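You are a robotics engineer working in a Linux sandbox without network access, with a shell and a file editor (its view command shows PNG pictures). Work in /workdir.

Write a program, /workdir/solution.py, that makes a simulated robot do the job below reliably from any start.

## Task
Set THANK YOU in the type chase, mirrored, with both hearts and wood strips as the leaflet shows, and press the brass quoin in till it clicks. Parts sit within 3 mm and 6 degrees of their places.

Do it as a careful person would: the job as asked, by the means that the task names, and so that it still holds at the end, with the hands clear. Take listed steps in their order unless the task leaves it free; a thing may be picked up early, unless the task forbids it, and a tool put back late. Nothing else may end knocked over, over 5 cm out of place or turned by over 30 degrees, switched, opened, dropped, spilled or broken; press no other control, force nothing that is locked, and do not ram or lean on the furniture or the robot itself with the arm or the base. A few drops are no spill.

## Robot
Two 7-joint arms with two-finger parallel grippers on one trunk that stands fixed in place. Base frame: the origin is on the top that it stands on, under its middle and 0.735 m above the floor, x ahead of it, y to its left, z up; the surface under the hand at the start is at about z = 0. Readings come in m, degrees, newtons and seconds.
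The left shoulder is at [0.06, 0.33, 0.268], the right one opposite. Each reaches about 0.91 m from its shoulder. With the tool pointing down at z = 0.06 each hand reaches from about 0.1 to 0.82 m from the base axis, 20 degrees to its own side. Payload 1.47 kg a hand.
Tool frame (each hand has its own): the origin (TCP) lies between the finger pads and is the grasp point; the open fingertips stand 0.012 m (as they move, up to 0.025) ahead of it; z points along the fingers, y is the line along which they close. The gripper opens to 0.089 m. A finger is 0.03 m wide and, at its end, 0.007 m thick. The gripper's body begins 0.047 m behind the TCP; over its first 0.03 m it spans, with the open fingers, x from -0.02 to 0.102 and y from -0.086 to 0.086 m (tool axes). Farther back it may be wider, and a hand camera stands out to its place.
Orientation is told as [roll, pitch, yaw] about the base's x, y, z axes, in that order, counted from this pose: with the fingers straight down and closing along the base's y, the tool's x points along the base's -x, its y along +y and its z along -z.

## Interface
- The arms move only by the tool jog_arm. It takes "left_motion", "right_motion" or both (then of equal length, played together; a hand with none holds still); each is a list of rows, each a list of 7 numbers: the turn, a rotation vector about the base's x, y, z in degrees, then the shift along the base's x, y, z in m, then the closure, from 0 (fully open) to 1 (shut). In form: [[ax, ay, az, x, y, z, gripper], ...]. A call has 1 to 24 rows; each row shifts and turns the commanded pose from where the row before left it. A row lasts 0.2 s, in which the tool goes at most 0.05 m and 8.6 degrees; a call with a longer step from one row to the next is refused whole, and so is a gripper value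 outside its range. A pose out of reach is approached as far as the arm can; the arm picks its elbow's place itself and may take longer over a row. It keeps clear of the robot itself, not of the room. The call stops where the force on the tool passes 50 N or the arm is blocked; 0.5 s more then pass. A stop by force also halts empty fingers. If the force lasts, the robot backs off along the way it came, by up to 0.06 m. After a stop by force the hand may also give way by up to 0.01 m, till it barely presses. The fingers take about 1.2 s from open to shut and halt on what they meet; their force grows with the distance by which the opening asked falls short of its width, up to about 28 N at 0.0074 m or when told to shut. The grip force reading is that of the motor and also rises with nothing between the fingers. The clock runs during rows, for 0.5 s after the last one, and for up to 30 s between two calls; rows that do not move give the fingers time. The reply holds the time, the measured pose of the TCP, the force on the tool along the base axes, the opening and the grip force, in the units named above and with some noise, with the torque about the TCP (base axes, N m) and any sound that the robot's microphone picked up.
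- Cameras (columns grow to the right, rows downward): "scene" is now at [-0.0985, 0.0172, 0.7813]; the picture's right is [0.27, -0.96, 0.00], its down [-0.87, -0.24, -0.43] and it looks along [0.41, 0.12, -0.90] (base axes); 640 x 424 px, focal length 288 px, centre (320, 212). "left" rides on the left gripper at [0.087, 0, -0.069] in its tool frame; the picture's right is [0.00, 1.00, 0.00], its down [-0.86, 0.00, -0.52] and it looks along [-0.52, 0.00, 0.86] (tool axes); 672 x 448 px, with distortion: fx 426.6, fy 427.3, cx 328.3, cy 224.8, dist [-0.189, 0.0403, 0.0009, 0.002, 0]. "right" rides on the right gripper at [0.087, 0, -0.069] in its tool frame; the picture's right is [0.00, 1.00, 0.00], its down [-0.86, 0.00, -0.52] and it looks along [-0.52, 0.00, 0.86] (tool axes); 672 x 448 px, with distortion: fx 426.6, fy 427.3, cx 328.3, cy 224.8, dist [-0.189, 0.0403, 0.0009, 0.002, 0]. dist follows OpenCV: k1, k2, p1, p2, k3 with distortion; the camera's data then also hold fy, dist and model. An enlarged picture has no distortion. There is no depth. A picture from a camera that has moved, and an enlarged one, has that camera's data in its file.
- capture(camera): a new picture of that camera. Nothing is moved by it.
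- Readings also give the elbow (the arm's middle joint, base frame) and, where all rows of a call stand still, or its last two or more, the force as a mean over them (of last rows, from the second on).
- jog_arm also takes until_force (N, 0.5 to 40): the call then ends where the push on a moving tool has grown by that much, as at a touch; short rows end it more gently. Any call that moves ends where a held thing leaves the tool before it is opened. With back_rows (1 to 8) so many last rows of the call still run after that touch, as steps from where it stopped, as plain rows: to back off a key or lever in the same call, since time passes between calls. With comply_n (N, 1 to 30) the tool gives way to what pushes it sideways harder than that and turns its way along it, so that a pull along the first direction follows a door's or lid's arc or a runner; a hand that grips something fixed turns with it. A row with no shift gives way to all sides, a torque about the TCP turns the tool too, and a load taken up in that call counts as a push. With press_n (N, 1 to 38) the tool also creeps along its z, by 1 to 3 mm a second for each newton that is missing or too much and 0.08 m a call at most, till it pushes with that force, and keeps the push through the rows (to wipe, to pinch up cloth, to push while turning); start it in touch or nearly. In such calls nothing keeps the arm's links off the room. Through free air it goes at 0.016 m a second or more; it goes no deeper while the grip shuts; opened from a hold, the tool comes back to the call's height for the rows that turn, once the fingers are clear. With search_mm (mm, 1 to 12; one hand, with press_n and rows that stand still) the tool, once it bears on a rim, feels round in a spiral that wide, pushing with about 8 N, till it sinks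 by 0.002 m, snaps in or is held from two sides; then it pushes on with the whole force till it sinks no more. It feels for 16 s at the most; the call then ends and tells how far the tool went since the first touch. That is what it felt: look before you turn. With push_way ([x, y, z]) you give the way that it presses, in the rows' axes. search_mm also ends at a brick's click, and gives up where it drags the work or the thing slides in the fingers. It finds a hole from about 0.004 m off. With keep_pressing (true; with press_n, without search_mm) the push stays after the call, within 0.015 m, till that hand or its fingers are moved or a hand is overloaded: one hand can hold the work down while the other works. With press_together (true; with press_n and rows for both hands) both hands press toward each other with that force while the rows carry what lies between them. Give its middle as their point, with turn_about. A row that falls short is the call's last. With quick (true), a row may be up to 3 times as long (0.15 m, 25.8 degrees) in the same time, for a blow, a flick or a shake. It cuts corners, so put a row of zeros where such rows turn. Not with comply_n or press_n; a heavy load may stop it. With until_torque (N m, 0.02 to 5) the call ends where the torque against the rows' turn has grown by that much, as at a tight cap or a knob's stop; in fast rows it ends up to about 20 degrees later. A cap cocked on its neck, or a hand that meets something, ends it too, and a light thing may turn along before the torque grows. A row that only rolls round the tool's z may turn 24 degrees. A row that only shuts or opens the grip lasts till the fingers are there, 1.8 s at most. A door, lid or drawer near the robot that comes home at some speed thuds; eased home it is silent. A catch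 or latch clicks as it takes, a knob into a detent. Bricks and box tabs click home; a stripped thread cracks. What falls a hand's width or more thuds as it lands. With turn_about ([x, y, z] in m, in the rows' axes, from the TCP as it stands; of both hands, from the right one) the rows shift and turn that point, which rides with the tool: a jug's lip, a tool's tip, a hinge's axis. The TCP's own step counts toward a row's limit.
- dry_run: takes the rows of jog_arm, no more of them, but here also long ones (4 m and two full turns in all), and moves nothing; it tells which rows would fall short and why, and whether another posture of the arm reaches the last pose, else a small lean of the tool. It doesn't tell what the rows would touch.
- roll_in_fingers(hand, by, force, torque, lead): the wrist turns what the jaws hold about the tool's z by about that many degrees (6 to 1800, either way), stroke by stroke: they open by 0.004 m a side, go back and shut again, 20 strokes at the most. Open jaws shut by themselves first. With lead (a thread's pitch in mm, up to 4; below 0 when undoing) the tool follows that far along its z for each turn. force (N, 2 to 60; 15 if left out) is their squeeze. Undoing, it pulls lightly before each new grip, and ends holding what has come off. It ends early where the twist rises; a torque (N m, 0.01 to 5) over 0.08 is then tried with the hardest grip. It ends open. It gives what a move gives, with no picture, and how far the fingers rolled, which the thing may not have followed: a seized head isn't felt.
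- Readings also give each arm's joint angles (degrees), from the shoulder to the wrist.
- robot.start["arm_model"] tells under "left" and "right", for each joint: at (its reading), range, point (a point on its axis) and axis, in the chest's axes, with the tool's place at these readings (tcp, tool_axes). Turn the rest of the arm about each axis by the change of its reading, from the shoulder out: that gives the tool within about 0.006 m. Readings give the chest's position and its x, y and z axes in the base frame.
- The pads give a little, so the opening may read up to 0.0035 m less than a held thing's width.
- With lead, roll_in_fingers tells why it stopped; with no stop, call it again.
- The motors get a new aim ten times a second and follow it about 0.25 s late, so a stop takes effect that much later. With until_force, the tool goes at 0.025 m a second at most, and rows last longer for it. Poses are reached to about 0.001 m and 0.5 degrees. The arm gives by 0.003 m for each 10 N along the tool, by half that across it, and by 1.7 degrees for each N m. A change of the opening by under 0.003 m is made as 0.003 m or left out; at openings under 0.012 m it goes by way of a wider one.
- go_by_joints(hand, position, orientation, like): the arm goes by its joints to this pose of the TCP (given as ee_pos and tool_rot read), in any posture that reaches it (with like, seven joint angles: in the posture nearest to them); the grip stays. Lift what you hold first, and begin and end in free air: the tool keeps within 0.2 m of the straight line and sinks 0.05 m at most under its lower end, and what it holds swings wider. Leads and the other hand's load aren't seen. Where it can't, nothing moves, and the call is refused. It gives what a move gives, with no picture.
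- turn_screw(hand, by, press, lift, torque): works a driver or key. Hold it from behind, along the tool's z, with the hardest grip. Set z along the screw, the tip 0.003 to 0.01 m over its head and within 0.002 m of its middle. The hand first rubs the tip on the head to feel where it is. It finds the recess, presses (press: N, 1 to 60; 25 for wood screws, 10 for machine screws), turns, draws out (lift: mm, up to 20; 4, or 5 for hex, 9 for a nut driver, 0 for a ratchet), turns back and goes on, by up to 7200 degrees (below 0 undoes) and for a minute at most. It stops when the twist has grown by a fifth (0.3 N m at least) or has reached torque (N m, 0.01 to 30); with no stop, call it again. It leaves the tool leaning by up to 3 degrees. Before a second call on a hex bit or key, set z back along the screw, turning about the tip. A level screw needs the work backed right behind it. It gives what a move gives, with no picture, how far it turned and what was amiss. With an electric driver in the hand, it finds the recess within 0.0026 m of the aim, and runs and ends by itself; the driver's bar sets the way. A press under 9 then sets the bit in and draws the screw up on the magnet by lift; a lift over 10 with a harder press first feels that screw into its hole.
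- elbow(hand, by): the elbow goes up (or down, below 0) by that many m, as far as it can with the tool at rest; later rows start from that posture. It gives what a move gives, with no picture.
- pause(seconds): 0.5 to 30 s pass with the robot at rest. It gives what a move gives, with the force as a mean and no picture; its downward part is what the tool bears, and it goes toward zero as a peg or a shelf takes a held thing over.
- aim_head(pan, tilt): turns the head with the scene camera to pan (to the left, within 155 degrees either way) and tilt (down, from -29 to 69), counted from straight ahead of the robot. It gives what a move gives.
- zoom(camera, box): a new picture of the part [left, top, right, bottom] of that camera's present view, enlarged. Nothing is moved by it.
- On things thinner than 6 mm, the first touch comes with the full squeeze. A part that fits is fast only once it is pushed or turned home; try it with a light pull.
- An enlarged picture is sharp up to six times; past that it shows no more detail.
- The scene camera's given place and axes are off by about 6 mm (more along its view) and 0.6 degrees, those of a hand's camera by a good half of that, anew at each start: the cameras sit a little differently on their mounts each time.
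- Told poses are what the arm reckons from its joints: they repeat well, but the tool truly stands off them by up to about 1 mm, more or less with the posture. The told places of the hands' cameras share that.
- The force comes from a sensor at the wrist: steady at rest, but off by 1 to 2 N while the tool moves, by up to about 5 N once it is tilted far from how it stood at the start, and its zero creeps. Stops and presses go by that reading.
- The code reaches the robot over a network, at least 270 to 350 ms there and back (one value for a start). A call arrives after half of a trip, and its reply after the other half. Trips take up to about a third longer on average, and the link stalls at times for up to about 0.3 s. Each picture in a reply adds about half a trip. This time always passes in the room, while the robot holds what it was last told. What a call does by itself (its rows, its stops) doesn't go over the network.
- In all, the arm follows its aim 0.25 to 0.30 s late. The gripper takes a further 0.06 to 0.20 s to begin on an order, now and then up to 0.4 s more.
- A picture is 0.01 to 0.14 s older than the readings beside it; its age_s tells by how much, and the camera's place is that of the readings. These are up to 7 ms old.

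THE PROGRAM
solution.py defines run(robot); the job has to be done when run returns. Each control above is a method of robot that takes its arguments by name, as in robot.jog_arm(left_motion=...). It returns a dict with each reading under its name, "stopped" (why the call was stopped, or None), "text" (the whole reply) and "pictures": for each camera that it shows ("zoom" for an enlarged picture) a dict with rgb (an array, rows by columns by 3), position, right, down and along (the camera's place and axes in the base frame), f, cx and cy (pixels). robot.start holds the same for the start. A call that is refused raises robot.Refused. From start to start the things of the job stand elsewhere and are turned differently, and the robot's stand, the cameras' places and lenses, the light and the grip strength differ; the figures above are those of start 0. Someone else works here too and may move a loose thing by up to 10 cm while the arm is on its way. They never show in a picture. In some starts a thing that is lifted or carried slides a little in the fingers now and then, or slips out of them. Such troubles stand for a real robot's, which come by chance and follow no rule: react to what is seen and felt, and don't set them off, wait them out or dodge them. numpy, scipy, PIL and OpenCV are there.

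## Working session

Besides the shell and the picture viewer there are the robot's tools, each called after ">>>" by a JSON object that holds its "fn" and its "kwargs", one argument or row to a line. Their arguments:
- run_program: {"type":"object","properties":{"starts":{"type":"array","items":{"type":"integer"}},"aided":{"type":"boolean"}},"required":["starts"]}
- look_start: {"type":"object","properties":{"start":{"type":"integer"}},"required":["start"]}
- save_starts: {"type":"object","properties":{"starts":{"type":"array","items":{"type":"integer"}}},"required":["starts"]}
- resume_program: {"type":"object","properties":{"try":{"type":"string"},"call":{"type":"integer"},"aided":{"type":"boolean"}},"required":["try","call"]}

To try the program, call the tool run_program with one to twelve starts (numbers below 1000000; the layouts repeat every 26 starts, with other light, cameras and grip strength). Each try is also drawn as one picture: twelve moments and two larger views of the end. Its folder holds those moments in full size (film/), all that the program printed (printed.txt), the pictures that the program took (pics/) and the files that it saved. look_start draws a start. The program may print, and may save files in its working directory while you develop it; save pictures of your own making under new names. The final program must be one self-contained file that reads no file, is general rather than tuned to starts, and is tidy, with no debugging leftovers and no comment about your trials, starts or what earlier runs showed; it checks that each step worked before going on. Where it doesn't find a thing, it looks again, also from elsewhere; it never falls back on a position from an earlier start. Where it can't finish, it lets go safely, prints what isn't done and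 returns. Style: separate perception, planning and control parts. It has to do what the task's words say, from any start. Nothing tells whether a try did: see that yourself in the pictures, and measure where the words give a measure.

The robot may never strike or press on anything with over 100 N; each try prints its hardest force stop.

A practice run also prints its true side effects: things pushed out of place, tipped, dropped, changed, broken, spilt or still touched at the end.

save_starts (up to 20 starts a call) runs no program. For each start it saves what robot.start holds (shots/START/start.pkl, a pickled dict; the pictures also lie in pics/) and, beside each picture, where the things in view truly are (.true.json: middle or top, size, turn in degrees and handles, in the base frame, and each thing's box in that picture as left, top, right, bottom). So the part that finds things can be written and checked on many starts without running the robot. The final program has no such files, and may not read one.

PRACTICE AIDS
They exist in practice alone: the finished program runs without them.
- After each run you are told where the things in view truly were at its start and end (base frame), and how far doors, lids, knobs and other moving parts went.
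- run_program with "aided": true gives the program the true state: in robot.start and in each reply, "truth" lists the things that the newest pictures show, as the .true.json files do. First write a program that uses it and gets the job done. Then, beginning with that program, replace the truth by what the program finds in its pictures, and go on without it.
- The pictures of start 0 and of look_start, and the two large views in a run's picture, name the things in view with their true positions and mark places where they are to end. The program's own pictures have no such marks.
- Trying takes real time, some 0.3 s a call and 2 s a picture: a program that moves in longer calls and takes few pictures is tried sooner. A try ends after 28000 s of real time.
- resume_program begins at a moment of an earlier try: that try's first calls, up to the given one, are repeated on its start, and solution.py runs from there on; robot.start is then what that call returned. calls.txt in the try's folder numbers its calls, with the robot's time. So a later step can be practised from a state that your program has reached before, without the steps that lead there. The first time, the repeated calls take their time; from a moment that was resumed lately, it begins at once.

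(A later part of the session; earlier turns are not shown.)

>>> {"fn": "run_program", "kwargs": {
  "starts": [20,25],
  "aided": true
}}

```text
start 20: the program ran to its end; ended at 21 s after 15 calls; force stops 0; side effects: none; picture: runs/008_start20/film.png
truly, at the start (base frame, m): type chase middle [0.276, 0.148, 0.009], turned -135.0 degrees; letter t type block middle [0.502, 0.433, 0.012], turned 77.0 degrees; letter h type block middle [0.166, 0.294, 0.012], turned -122.0 degrees; letter a type block middle [0.462, 0.217, 0.012], turned 9.0 degrees; letter n type block middle [0.043, 0.148, 0.012], turned -164.0 degrees; letter k type block middle [0.221, 0.311, 0.012], turned 37.0 degrees; wood furniture strip middle [0.372, 0.443, 0.006], turned 5.0 degrees; heart type block middle [0.202, 0.006, 0.012], turned 76.0 degrees; letter y type block middle [0.498, 0.336, 0.012], turned 10.0 degrees; letter o type block middle [0.147, -0.045, 0.012], turned -43.0 degrees; letter u type block middle [0.444, 0.298, 0.012], turned -35.0 degrees; heart type block middle [0.134, 0.082, 0.012], turned -97.0 degrees; wood furniture strip middle [0.045, -0.122, 0.006], turned 54.0 degrees; brass spring quoin middle [0.377, 0.252, 0.009], turned -163.0 degrees; type leaflet middle [0.302, -0.128, 0.133], turned -132.0 degrees; album front cover middle [0.615, 0.549, 0.011], turned 135.0 degrees
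truly, at the end (base frame, m): type chase middle [0.276, 0.148, 0.009], turned -135.0 degrees; letter t type block middle [0.502, 0.433, 0.012], turned 77.0 degrees; letter h type block middle [0.166, 0.294, 0.012], turned -122.0 degrees; letter a type block middle [0.462, 0.217, 0.012], turned 9.0 degrees; letter n type block middle [0.043, 0.148, 0.012], turned -164.0 degrees; letter k type block middle [0.221, 0.311, 0.012], turned 37.0 degrees; wood furniture strip middle [0.372, 0.443, 0.006], turned 5.0 degrees; heart type block middle [0.202, 0.006, 0.012], turned 76.0 degrees; letter y type block middle [0.498, 0.336, 0.012], turned 10.0 degrees; letter o type block middle [0.147, -0.045, 0.012], turned -43.0 degrees; letter u type block middle [0.444, 0.298, 0.012], turned -35.0 degrees; heart type block middle [0.134, 0.082, 0.012], turned -97.0 degrees; wood furniture strip middle [0.045, -0.122, 0.006], turned 54.0 degrees; brass spring quoin middle [0.377, 0.252, 0.009], turned -163.0 degrees

start 25: the program ran to its end; ended at 20 s after 14 calls; force stops 0; side effects: none; picture: runs/008_start25/film.png
truly, at the start (base frame, m): type chase middle [0.257, -0.281, 0.009], turned -84.0 degrees; letter t type block middle [-0.021, -0.092, 0.012], turned -27.0 degrees; letter h type block middle [0.265, -0.479, 0.012], turned 168.0 degrees; letter a type block middle [0.191, -0.078, 0.012], turned -21.0 degrees; letter n type block middle [0.034, -0.436, 0.012], turned 62.0 degrees; letter k type block middle [0.332, -0.055, 0.012], turned -161.0 degrees; wood furniture strip middle [0.213, 0.077, 0.006], turned 117.0 degrees; heart type block middle [0.091, -0.193, 0.012], turned 147.0 degrees; letter y type block middle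 [0.108, -0.121, 0.012], turned 24.0 degrees; letter o type block middle [0.33, -0.548, 0.012], turned 64.0 degrees; letter u type block middle [0.134, 0.085, 0.012], turned 87.0 degrees; heart type block middle [0.254, -0.415, 0.012], turned 116.0 degrees; wood furniture strip middle [0.158, -0.542, 0.006], turned 131.0 degrees; brass spring quoin middle [0.185, -0.431, 0.009], turned -78.0 degrees; album leaflet middle [0.65, -0.044, 0.133], turned 180.0 degrees; brass thumb nut middle [0.46, 0.135, 0.006], turned 180.0 degrees
truly, at the end (base frame, m): type chase middle [0.257, -0.281, 0.009], turned -84.0 degrees; letter t type block middle [-0.021, -0.092, 0.012], turned -27.0 degrees; letter h type block middle [0.265, -0.479, 0.012], turned 168.0 degrees; letter a type block middle [0.191, -0.078, 0.012], turned -21.0 degrees; letter n type block middle [0.034, -0.436, 0.012], turned 62.0 degrees; letter k type block middle [0.332, -0.055, 0.012], turned -161.0 degrees; wood furniture strip middle [0.213, 0.077, 0.006], turned 117.0 degrees; heart type block middle [0.091, -0.193, 0.012], turned 147.0 degrees; letter y type block middle [0.108, -0.121, 0.012], turned 24.0 degrees; letter o type block middle [0.33, -0.548, 0.012], turned 64.0 degrees; letter u type block middle [0.134, 0.085, 0.012], turned 87.0 degrees; heart type block middle [0.254, -0.415, 0.012], turned 116.0 degrees; wood furniture strip middle [0.158, -0.542, 0.006], turned 131.0 degrees; brass spring quoin middle [0.185, -0.431, 0.009], turned -78.0 degrees
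posture differs [ 34.   1.  -9.  94.   2.  85. 104.] [ 26.   1.  -0.  94.   2.  86. 104.] None
```

```bash
cd /workdir && ls -la . src dev runs && cat build.py && cat src/*.py
```

```text
.:
total 64
drwxr-xr-x  8 agent agent  4096 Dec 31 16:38 .
drwxr-xr-x 22 root  root   4096 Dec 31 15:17 ..
-rw-r--r--  1 agent agent   316 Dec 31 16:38 build.py
drwxr-xr-x  2 agent agent  4096 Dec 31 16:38 dev
-rw-r--r--  1 agent agent   491 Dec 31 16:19 mont.py
drwxr-xr-x  2 agent agent  4096 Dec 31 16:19 pics
-rw-r--r--  1 agent agent   509 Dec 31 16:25 pm.py
drwxr-xr-x  9 agent agent  4096 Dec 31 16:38 runs
drwxr-xr-x 28 agent agent  4096 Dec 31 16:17 shots
-rw-r--r--  1 agent agent 11568 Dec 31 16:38 solution.py
drwxr-xr-x  2 agent agent  4096 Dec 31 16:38 src
drwxr-xr-x  3 agent agent  4096 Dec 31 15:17 start0
-rw-r--r--  1 agent agent  1606 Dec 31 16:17 tab.py

dev:
total 79552
drwxr-xr-x 2 agent agent     4096 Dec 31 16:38 .
drwxr-xr-x 8 agent agent     4096 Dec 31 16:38 ..
-rw-r--r-- 1 agent agent 81360272 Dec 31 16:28 blocks.pkl
-rw-r--r-- 1 agent agent      372 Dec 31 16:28 chase.pkl
-rw-r--r-- 1 agent agent     1537 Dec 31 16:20 e1.py
-rw-r--r-- 1 agent agent     3286 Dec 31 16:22 e2.py
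-rw-r--r-- 1 agent agent     2834 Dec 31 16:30 e3.py
-rw-r--r-- 1 agent agent     1376 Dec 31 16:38 e4.py
-rw-r--r-- 1 agent agent      577 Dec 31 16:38 e4a.py
-rw-r--r-- 1 agent agent     1062 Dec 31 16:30 k1.py
-rw-r--r-- 1 agent agent      598 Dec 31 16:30 k2.py
-rw-r--r-- 1 agent agent     2041 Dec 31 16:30 kin.py
-rw-r--r-- 1 agent agent     1886 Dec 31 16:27 m1.py
-rw-r--r-- 1 agent agent     2168 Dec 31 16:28 m2.py
-rw-r--r-- 1 agent agent     4320 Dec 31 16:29 m3.py
-rw-r--r-- 1 agent agent      767 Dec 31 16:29 m4.py
-rw-r--r-- 1 agent agent     1169 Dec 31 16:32 m5.py
-rw-r--r-- 1 agent agent     1800 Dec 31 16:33 m6.py
-rw-r--r-- 1 agent agent     5790 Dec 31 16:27 meas.py
-rw-r--r-- 1 agent agent     9611 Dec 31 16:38 sol.py
-rw-r--r-- 1 agent agent     1718 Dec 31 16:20 xlib.py

runs:
total 36
drwxr-xr-x 9 agent agent 4096 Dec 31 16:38 .
drwxr-xr-x 8 agent agent 4096 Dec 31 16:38 ..
drwxr-xr-x 3 agent agent 4096 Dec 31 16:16 002_start1
drwxr-xr-x 4 agent agent 4096 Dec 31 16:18 004_start0
drwxr-xr-x 4 agent agent 4096 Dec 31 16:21 005_start0
drwxr-xr-x 4 agent agent 4096 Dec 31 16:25 006_start0
drwxr-xr-x 4 agent agent 4096 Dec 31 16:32 007_start0
drwxr-xr-x 4 agent agent 4096 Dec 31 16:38 008_start20
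drwxr-xr-x 4 agent agent 4096 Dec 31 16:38 008_start25

src:
total 24
drwxr-xr-x 2 agent agent 4096 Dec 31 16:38 .
drwxr-xr-x 8 agent agent 4096 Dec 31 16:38 ..
-rw-r--r-- 1 agent agent 1942 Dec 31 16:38 00_head.py
-rw-r--r-- 1 agent agent  173 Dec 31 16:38 10_models.py
-rw-r--r-- 1 agent agent 7498 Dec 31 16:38 30_kin.py
import sys,glob
src=''.join(open(f).read() for f in sorted(glob.glob('/workdir/src/*.py')))
src=src.rstrip()+'\n'
open('/workdir/dev/sol.py','w').write(src)
for f in sys.argv[1:]: src+='\n\n'+open(f).read()
open('/workdir/solution.py','w').write(src)
compile(src,'solution.py','exec')
print(src.count('\n'),'lines')
"""Set THANK YOU in the type chase and lock it with the quoin.

The program has four parts:
  models      shapes of the parts and the leaflet's layout
  perception  finds things in pictures by fitting those shapes
  planning    kinematics, clearances, paths and grasps
  control     arm motions and the steps of the job

Lengths are in metres, angles in radians and poses are 4 x 4 matrices.
"""
import heapq
import itertools
from dataclasses import dataclass

import cv2
import numpy as np
from scipy.spatial import ConvexHull
from scipy.spatial.transform import Rotation

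MM = 0.001
DEG = np.pi / 180
HANDS = ("left", "right")


class Setback(Exception):
    """A step did not work; it may be tried again."""


class Failure(Exception):
    """The job cannot go on."""


def pose_of(xyz=(0, 0, 0), yaw=0.0, pitch=0.0, roll=0.0):
    pose = np.eye(4)
    pose[:3, :3] = Rotation.from_euler("xyz", [roll, pitch, yaw]).as_matrix()
    pose[:3, 3] = xyz
    return pose


def nudge(vector):
    """The pose for a shift (first three numbers) and a rotation vector."""
    pose = np.eye(4)
    pose[:3, :3] = Rotation.from_rotvec(vector[3:]).as_matrix()
    pose[:3, 3] = vector[:3]
    return pose


def as_vector(pose):
    return np.r_[pose[:3, 3], Rotation.from_matrix(pose[:3, :3]).as_rotvec()]


def inverse(pose):
    return np.linalg.inv(pose)


def shifted(pose, x=0.0, y=0.0, z=0.0):
    """The pose moved along the axes of the frame that it is given in."""
    return pose_of((x, y, z)) @ pose


def apply(pose, points):
    return np.asarray(points) @ pose[:3, :3].T + pose[:3, 3]


def yaw_of(pose):
    return np.arctan2(pose[1, 0], pose[0, 0])


def tilt_of(pose):
    return np.arccos(np.clip(pose[2, 2], -1, 1))


def apart(a, b):
    """Horizontal distance between two poses."""
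    return np.linalg.norm(a[:2, 3] - b[:2, 3])


def unit(vectors):
    return vectors / (np.linalg.norm(vectors, axis=-1, keepdims=True) + 1e-12)


def fingertip(opening):
    """How far the fingertips stand ahead of the TCP; they move on an arc."""
    return np.sqrt(0.0549 ** 2 - (opening / 2 - 0.009) ** 2) - 0.030


# =============================================================================
# Planning: kinematics and clearances
# =============================================================================

SHOULDER = {"left": np.array([0.06, 0.33, 0.268]), "right": np.array([0.06, -0.33, 0.268])}
MIRROR = {"left": np.array([-1, 1, -1, 1, -1, 1, -1.0]), "right": np.ones(7)}
JOINT_LOW = np.radians([-175, -116, -175, -3, -175, -95, -175])
JOINT_HIGH = np.radians([175, 118, 175, 181, 175, 178, 175])
LINK_OFFSETS = np.array([[0, 0, 0], [0, 0, 0], [0, 0, 0], [0.0525, 0, 0.293],
                         [-0.0775, 0, 0.3425], [0, 0, 0], [-0.076, 0, 0.247]])
FLANGE_TO_TOOL = np.array([-1, -1, 1.0])
TOOL_DOWN = np.diag([-1.0, 1, -1, 1])

# Capsules (link, from, to, radius) of the right arm; link -1 is its fixed column.
LINK_CAPSULES = [
    (-1, (0, 0, -0.25), (0, 0, -0.05), 0.047),
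    (-1, (-0.075, 0, -0.24), (-0.06, 0, -0.24), 0.022),
    (0, (0, -0.015, 0), (0, 0.02, 0), 0.05),
    (1, (0, 0.08, 0), (0, 0.08, 0.13), 0.046),
    (1, (0, 0.04, 0.135), (0, 0, 0.135), 0.046),
    (1, (0, 0, 0.17), (0, 0, 0.2), 0.044),
    (2, (0.015, 0.005, 0.23), (0.0525, 0.02, 0.293), 0.046),
    (3, (0, -0.02, 0), (0, -0.08, 0), 0.045),
    (3, (-0.025, -0.075, 0.025), (-0.0775, -0.055, 0.075), 0.042),
    (3, (-0.0775, -0.02, 0.09), (-0.0775, 0, 0.18), 0.04),
    (4, (0, -0.015, -0.13), (0, -0.05, -0.07), 0.035),
    (4, (0, -0.05, -0.035), (0, -0.05, 0), 0.035),
    (5, (0, -0.015, 0), (0, 0.02, 0), 0.037),
    (5, (-0.04, 0.005, 0.005), (-0.04, 0.005, 0.03), 0.04),
    (5, (-0.076, 0, 0), (-0.076, 0, 0.08), 0.04),
]
HEAD_POST_CAPSULES = [
    ((0, 0, 0), (0, 0, 0.025), 0.052),
    ((0.045, 0, 0.1), (-0.1, 0, 0.1), 0.028),
    ((-0.012, 0, 0.12), (-0.13, 0, 0.7), 0.022),
    ((-0.14, 0, 0.76), (-0.13, 0, 0.8), 0.07),
]


def capsule_spheres(start, end, radius):
    count = int(np.ceil(np.linalg.norm(np.subtract(end, start)) / (0.8 * radius))) + 1
    return np.c_[np.linspace(start, end, count), np.full(count, radius)]


LINK_SPHERES = np.vstack([capsule_spheres(*c[1:]) for c in LINK_CAPSULES])
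LINK_OF_SPHERE = np.concatenate([[c[0]] * len(capsule_spheres(*c[1:])) for c in LINK_CAPSULES])
HEAD_POST = np.vstack([capsule_spheres(*c) for c in HEAD_POST_CAPSULES])


def hand_spheres(opening):
    """Spheres around the gripper and its camera, in the tool frame."""
    tip = fingertip(opening)
    knuckle = (0.041 + 0.42 * opening, -0.049 - 0.4 * max(opening - 0.045, 0))
    spheres = [(0.094, 0, -0.083, 0.023), (0.06, 0, -0.11, 0.012),
               (-0.045, 0, -0.097, 0.022), (-0.045, 0, -0.113, 0.022)]
    for side in (1, -1):
        spheres += [(0, side * 0.02, z, 0.036) for z in (-0.085, -0.11, -0.135)]
        spheres += [(x, side * 0.035, -0.065, 0.018) for x in (-0.011, 0.011)]
        spheres += [(0, side * knuckle[0], knuckle[1], 0.012), (0, side * 0.04, -0.18, 0.014),
                    (0, side * (opening / 2 + 0.009), tip - 0.046, 0.015)]
        spheres += [(x, side * (opening / 2 + 0.005), tip - z, 0.009)
                    for x in (-0.008, 0.008) for z in (0.008, 0.026)]
    return np.array(spheres)


def turns(angles, axis):
    """Rotation matrices about y (axis 1) or z (axis 2) for an array of angles."""
    c, s = np.cos(angles), np.sin(angles)
    one, nil = np.ones_like(c), np.zeros_like(c)
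    entries = [c, -s, nil, s, c, nil, nil, nil, one] if axis == 2 else [c, nil, s, nil, one, nil, -s, nil, c]
    return np.stack(entries, -1).reshape(np.shape(angles) + (3, 3))


def link_frames(hand, postures):
    """Origins and axes of the column, the six links and the tool for N postures."""
    axes = [np.broadcast_to(np.eye(3), (len(postures), 3, 3))]
    origins = [np.broadcast_to(SHOULDER[hand], (len(postures), 3))]
    for joint in range(7):
        origins.append(origins[-1] + axes[-1] @ LINK_OFFSETS[joint])
        axes.append(axes[-1] @ turns(postures[:, joint], 1 if joint % 2 else 2))
    axes[-1] = axes[-1] * FLANGE_TO_TOOL
    return np.stack(origins, 1), np.stack(axes, 1)


def tool_pose(hand, posture):
    origins, axes = link_frames(hand, posture[None])
    pose = np.eye(4)
    pose[:3, :3], pose[:3, 3] = axes[0, -1], origins[0, -1]
    return pose


def all_postures(hand, pose):
    """Postures that reach a tool pose, one family for each angle of the last joint."""
    q7 = np.radians(np.arange(-174, 174.1, 2))
    wrist_axes = (pose[:3, :3] * FLANGE_TO_TOOL) @ turns(-q7, 2)
    wrist = pose[:3, 3] - wrist_axes @ LINK_OFFSETS[6] - SHOULDER[hand]
    upper, fore = LINK_OFFSETS[3], LINK_OFFSETS[4]
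    cosine = ((wrist ** 2).sum(1) - upper @ upper - fore @ fore) / (
        2 * np.linalg.norm(upper) * np.linalg.norm(fore))
    q4 = np.arccos(cosine.clip(-1, 1)) + np.arctan2(upper[0], upper[2]) - np.arctan2(fore[0], fore[2])
    in_fore = np.einsum("nji,j->ni", turns(q4, 1), upper) + fore
    in_wrist = np.einsum("nji,nj->ni", wrist_axes, wrist)
    radius = np.hypot(in_wrist[:, 0], in_wrist[:, 2]) + 1e-9
    solvable = (abs(cosine) < 1) & (abs(in_fore[:, 2]) < radius)
    found = []
    for wrist_way, shoulder_way in itertools.product((1, -1), repeat=2):
        q6 = (np.arctan2(-in_wrist[:, 0], in_wrist[:, 2])
              + wrist_way * np.arccos((in_fore[:, 2] / radius).clip(-1, 1)))
        bent = np.einsum("nij,nj->ni", turns(q6, 1), in_wrist)
        q5 = np.arctan2(in_fore[:, 1], in_fore[:, 0]) - np.arctan2(bent[:, 1], bent[:, 0])
        m = shoulder_way * wrist_axes @ turns(-q6, 1) @ turns(-q5, 2) @ turns(-q4, 1)
        q = np.stack([np.arctan2(m[:, 1, 2], m[:, 0, 2]),
                      shoulder_way * np.arccos((shoulder_way * m[:, 2, 2]).clip(-1, 1)),
                      np.arctan2(m[:, 2, 1], -m[:, 2, 0]), q4, q5, q6, q7], 1)
        q = (q + np.pi) % (2 * np.pi) - np.pi
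        q[:, 3] = q4
        found.append(q[solvable & (q > JOINT_LOW + DEG).all(1) & (q < JOINT_HIGH - DEG).all(1)])
    return np.concatenate(found)


def upright_posture(hand, bearing, reach, height, last_joint):
    """The posture with the tool straight down and the elbow in the plane of the arm."""
    upper, fore, tool = LINK_OFFSETS[3], LINK_OFFSETS[4], LINK_OFFSETS[6]
    out, up = reach + tool[0], height + tool[2] - SHOULDER[hand][2]
    a, b, c = np.linalg.norm(upper), np.linalg.norm(fore), np.hypot(out, up)
    upper_bend, fore_bend = np.arctan2(upper[0], upper[2]), np.arctan2(fore[0], fore[2])
    q4 = np.arccos((c * c - a * a - b * b) / (2 * a * b)) + upper_bend - fore_bend
    q2 = np.arctan2(out, up) - np.arccos((a * a + c * c - b * b) / (2 * a * c)) - upper_bend
    return np.array([bearing, q2, 0, q4, 0, np.pi - q2 - q4, last_joint])


def arm_spheres(hand, postures, in_tool):
    """Centres (N x M x 3), radii and link numbers of an arm's spheres; the hand is link 6."""
    local = np.vstack([LINK_SPHERES * [1, MIRROR[hand][0], 1, 1], in_tool])
    links = np.r_[LINK_OF_SPHERE, np.full(len(in_tool), 6)]
    origins, axes = link_frames(hand, postures)
    centres = origins[:, links + 1] + np.einsum("nmij,mj->nmi", axes[:, links + 1], local[:, :3])
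    return centres, local[:, 3], links


def sphere_gaps(centres, radii, other_centres, other_radii):
    """The smallest gap between two sets of spheres, for each posture."""
    squared = ((centres ** 2).sum(-1)[..., None] + (other_centres ** 2).sum(-1)[..., None, :]
               - 2 * centres @ np.swapaxes(other_centres, -1, -2))
    return (np.sqrt(squared.clip(0)) - radii[:, None] - other_radii).min((-1, -2))
```

```bash
cd /workdir && cat dev/e4.py dev/e4a.py && cat pm.py mont.py && ls runs/008_start20 runs/008_start20/*/ | head -60
```

```text
import pickle,re,time
def rpy(T): return [float(a) for a in Rotation.from_matrix((T@TOOL_DOWN)[:3,:3]).as_euler('xyz',degrees=True)]
class D:
    def __init__(s,robot): s.robot=robot; s.r=robot.start; s.n=0
    def q(s,h): return np.radians(s.r[h+'_joint angles'])*MIRROR[h]
    def go(s,h,q):
        q0=s.q(h); n=int(np.ceil(max(abs(q-q0)[0]/np.radians(85),abs(q-q0).max()/np.radians(150))))
        for k in range(1,n+1):
            qq=q0+(q-q0)*k/n; T=tool_pose(h,qq)
            s.r=s.robot.go_by_joints(hand=h,position=T[:3,3].tolist(),orientation=rpy(T),like=(np.degrees(qq)*MIRROR[h]).tolist())
            if abs(s.q(h)-qq).max()>np.radians(8) or s.r['stopped']: print('posture differs',np.degrees(qq).round(),np.degrees(s.q(h)).round(),s.r['stopped'])
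    def save(s,tag,r):
        d={k:v for k,v in r.items() if k!='pictures'}; d['state']={k:v for k,v in s.r.items() if k not in('pictures','text')}
        d['pic']=list(r['pictures'].values())[0]; pickle.dump(d,open(f'{s.n:03d}_{tag}.pkl','wb')); s.n+=1; return d['pic']
    def park(s):
        rows={}
        for h in HANDS: rows[h+'_motion']=[[0,0,0,0,0,max(0,0.35-s.r[h+'_ee_pos'][2])/4,0]]*4
        s.r=s.robot.jog_arm(**rows)
        for h in sorted(HANDS,key=lambda h:-abs(s.r[h+'_ee_pos'][1])):
            m=MIRROR[h][0]; q=s.q(h)
            s.go(h,upright_posture(h,-m*165*DEG,0.36,0.35,q[6]*0.3))
def run(robot):
    d=D(robot); d.park()
    d.r=robot.aim_head(pan=0,tilt=62)
    c=d.save('scene',robot.capture(camera='scene'))
    A=np.array([c['right'],c['down'],c['along']])
    for x in(0.08,0.40):
        for y in(0.48,0,-0.48):
            v=A@(np.array([x,y,0])-c['position']); u=v[:2]/v[2]*c['f']+[320,212]; w=0.31/v[2]*c['f']
            u=np.clip(u,[w,w/1.51],[640-w,424-w/1.51])
            d.save('tile',robot.zoom(camera='scene',box=[float(a) for a in(u[0]-w,u[1]-w/1.51,u[0]+w,u[1]+w/1.51)]))
    d.save('wide',robot.zoom(camera='scene',box=[120,0,520,265]))
import sys,cv2,numpy as np,pickle,os
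out=sys.argv[1]; cols=int(sys.argv[2]); sc=float(sys.argv[3]); fs=sys.argv[4:]
ims=[]
for f in fs:
    im=pickle.load(open(f,'rb'))['pic']['rgb'][...,::-1]; im=cv2.resize(im,(int(672*sc),int(448*sc)),interpolation=cv2.INTER_AREA if sc<1 else cv2.INTER_CUBIC)
    cv2.putText(im,os.path.basename(f),(3,14),0,0.45,(0,255,255),1); ims.append(im)
while len(ims)%cols: ims.append(ims[0]*0)
cv2.imwrite(out,np.vstack([np.hstack(ims[i:i+cols]) for i in range(0,len(ims),cols)]))
import sys,cv2,numpy as np
out=sys.argv[1]; cols=int(sys.argv[2]); sc=float(sys.argv[3]); fs=sys.argv[4:]
ims=[]
for f in fs:
    im=cv2.imread(f); im=cv2.resize(im,(int(672*sc),int(448*sc)),interpolation=cv2.INTER_AREA if sc<1 else cv2.INTER_CUBIC)
    cv2.putText(im,'/'.join(f.replace('/pics','').split('/')[-2:]),(3,14),0,0.45,(0,255,255),1); ims.append(im)
while len(ims)%cols: ims.append(ims[0]*0)
cv2.imwrite(out,np.vstack([np.hstack(ims[i:i+cols]) for i in range(0,len(ims),cols)]))
runs/008_start20:
000_scene.pkl
001_tile.pkl
002_tile.pkl
003_tile.pkl
004_tile.pkl
005_tile.pkl
006_tile.pkl
007_wide.pkl
calls.txt
film
film.png
pics
printed.txt
solution.py

runs/008_start20/film/:
00_0s.png
01_0s.png
02_8s.png
03_8s.png
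04_8s.png
05_13s.png
06_13s.png
07_17s.png
08_17s.png
09_17s.png
10_21s.png
11_21s.png

runs/008_start20/pics/:
000_left.json
000_left.png
000_right.json
000_right.png
000_scene.json
000_scene.png
010_scene.json
010_scene.png
011_zoom.json
011_zoom.png
012_zoom.json
012_zoom.png
013_zoom.json
013_zoom.png
014_zoom.json
014_zoom.png
015_zoom.json
015_zoom.png
016_zoom.json
016_zoom.png
017_zoom.json
017_zoom.png
```

```bash
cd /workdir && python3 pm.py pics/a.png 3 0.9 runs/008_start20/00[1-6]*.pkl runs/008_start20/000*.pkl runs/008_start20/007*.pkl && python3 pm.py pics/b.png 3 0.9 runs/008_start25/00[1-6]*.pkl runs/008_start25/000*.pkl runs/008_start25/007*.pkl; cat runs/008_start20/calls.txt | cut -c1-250
```

```text
1 1.6 s jog_arm
2 4.6 s go_by_joints
3 7.6 s go_by_joints
4 10.1 s go_by_joints
5 12.6 s go_by_joints
6 15.2 s go_by_joints
7 16.7 s aim_head
8 17.0 s capture
9 17.5 s zoom
10 18.0 s zoom
11 18.6 s zoom
12 19.1 s zoom
13 19.6 s zoom
14 20.1 s zoom
15 20.6 s zoom
```

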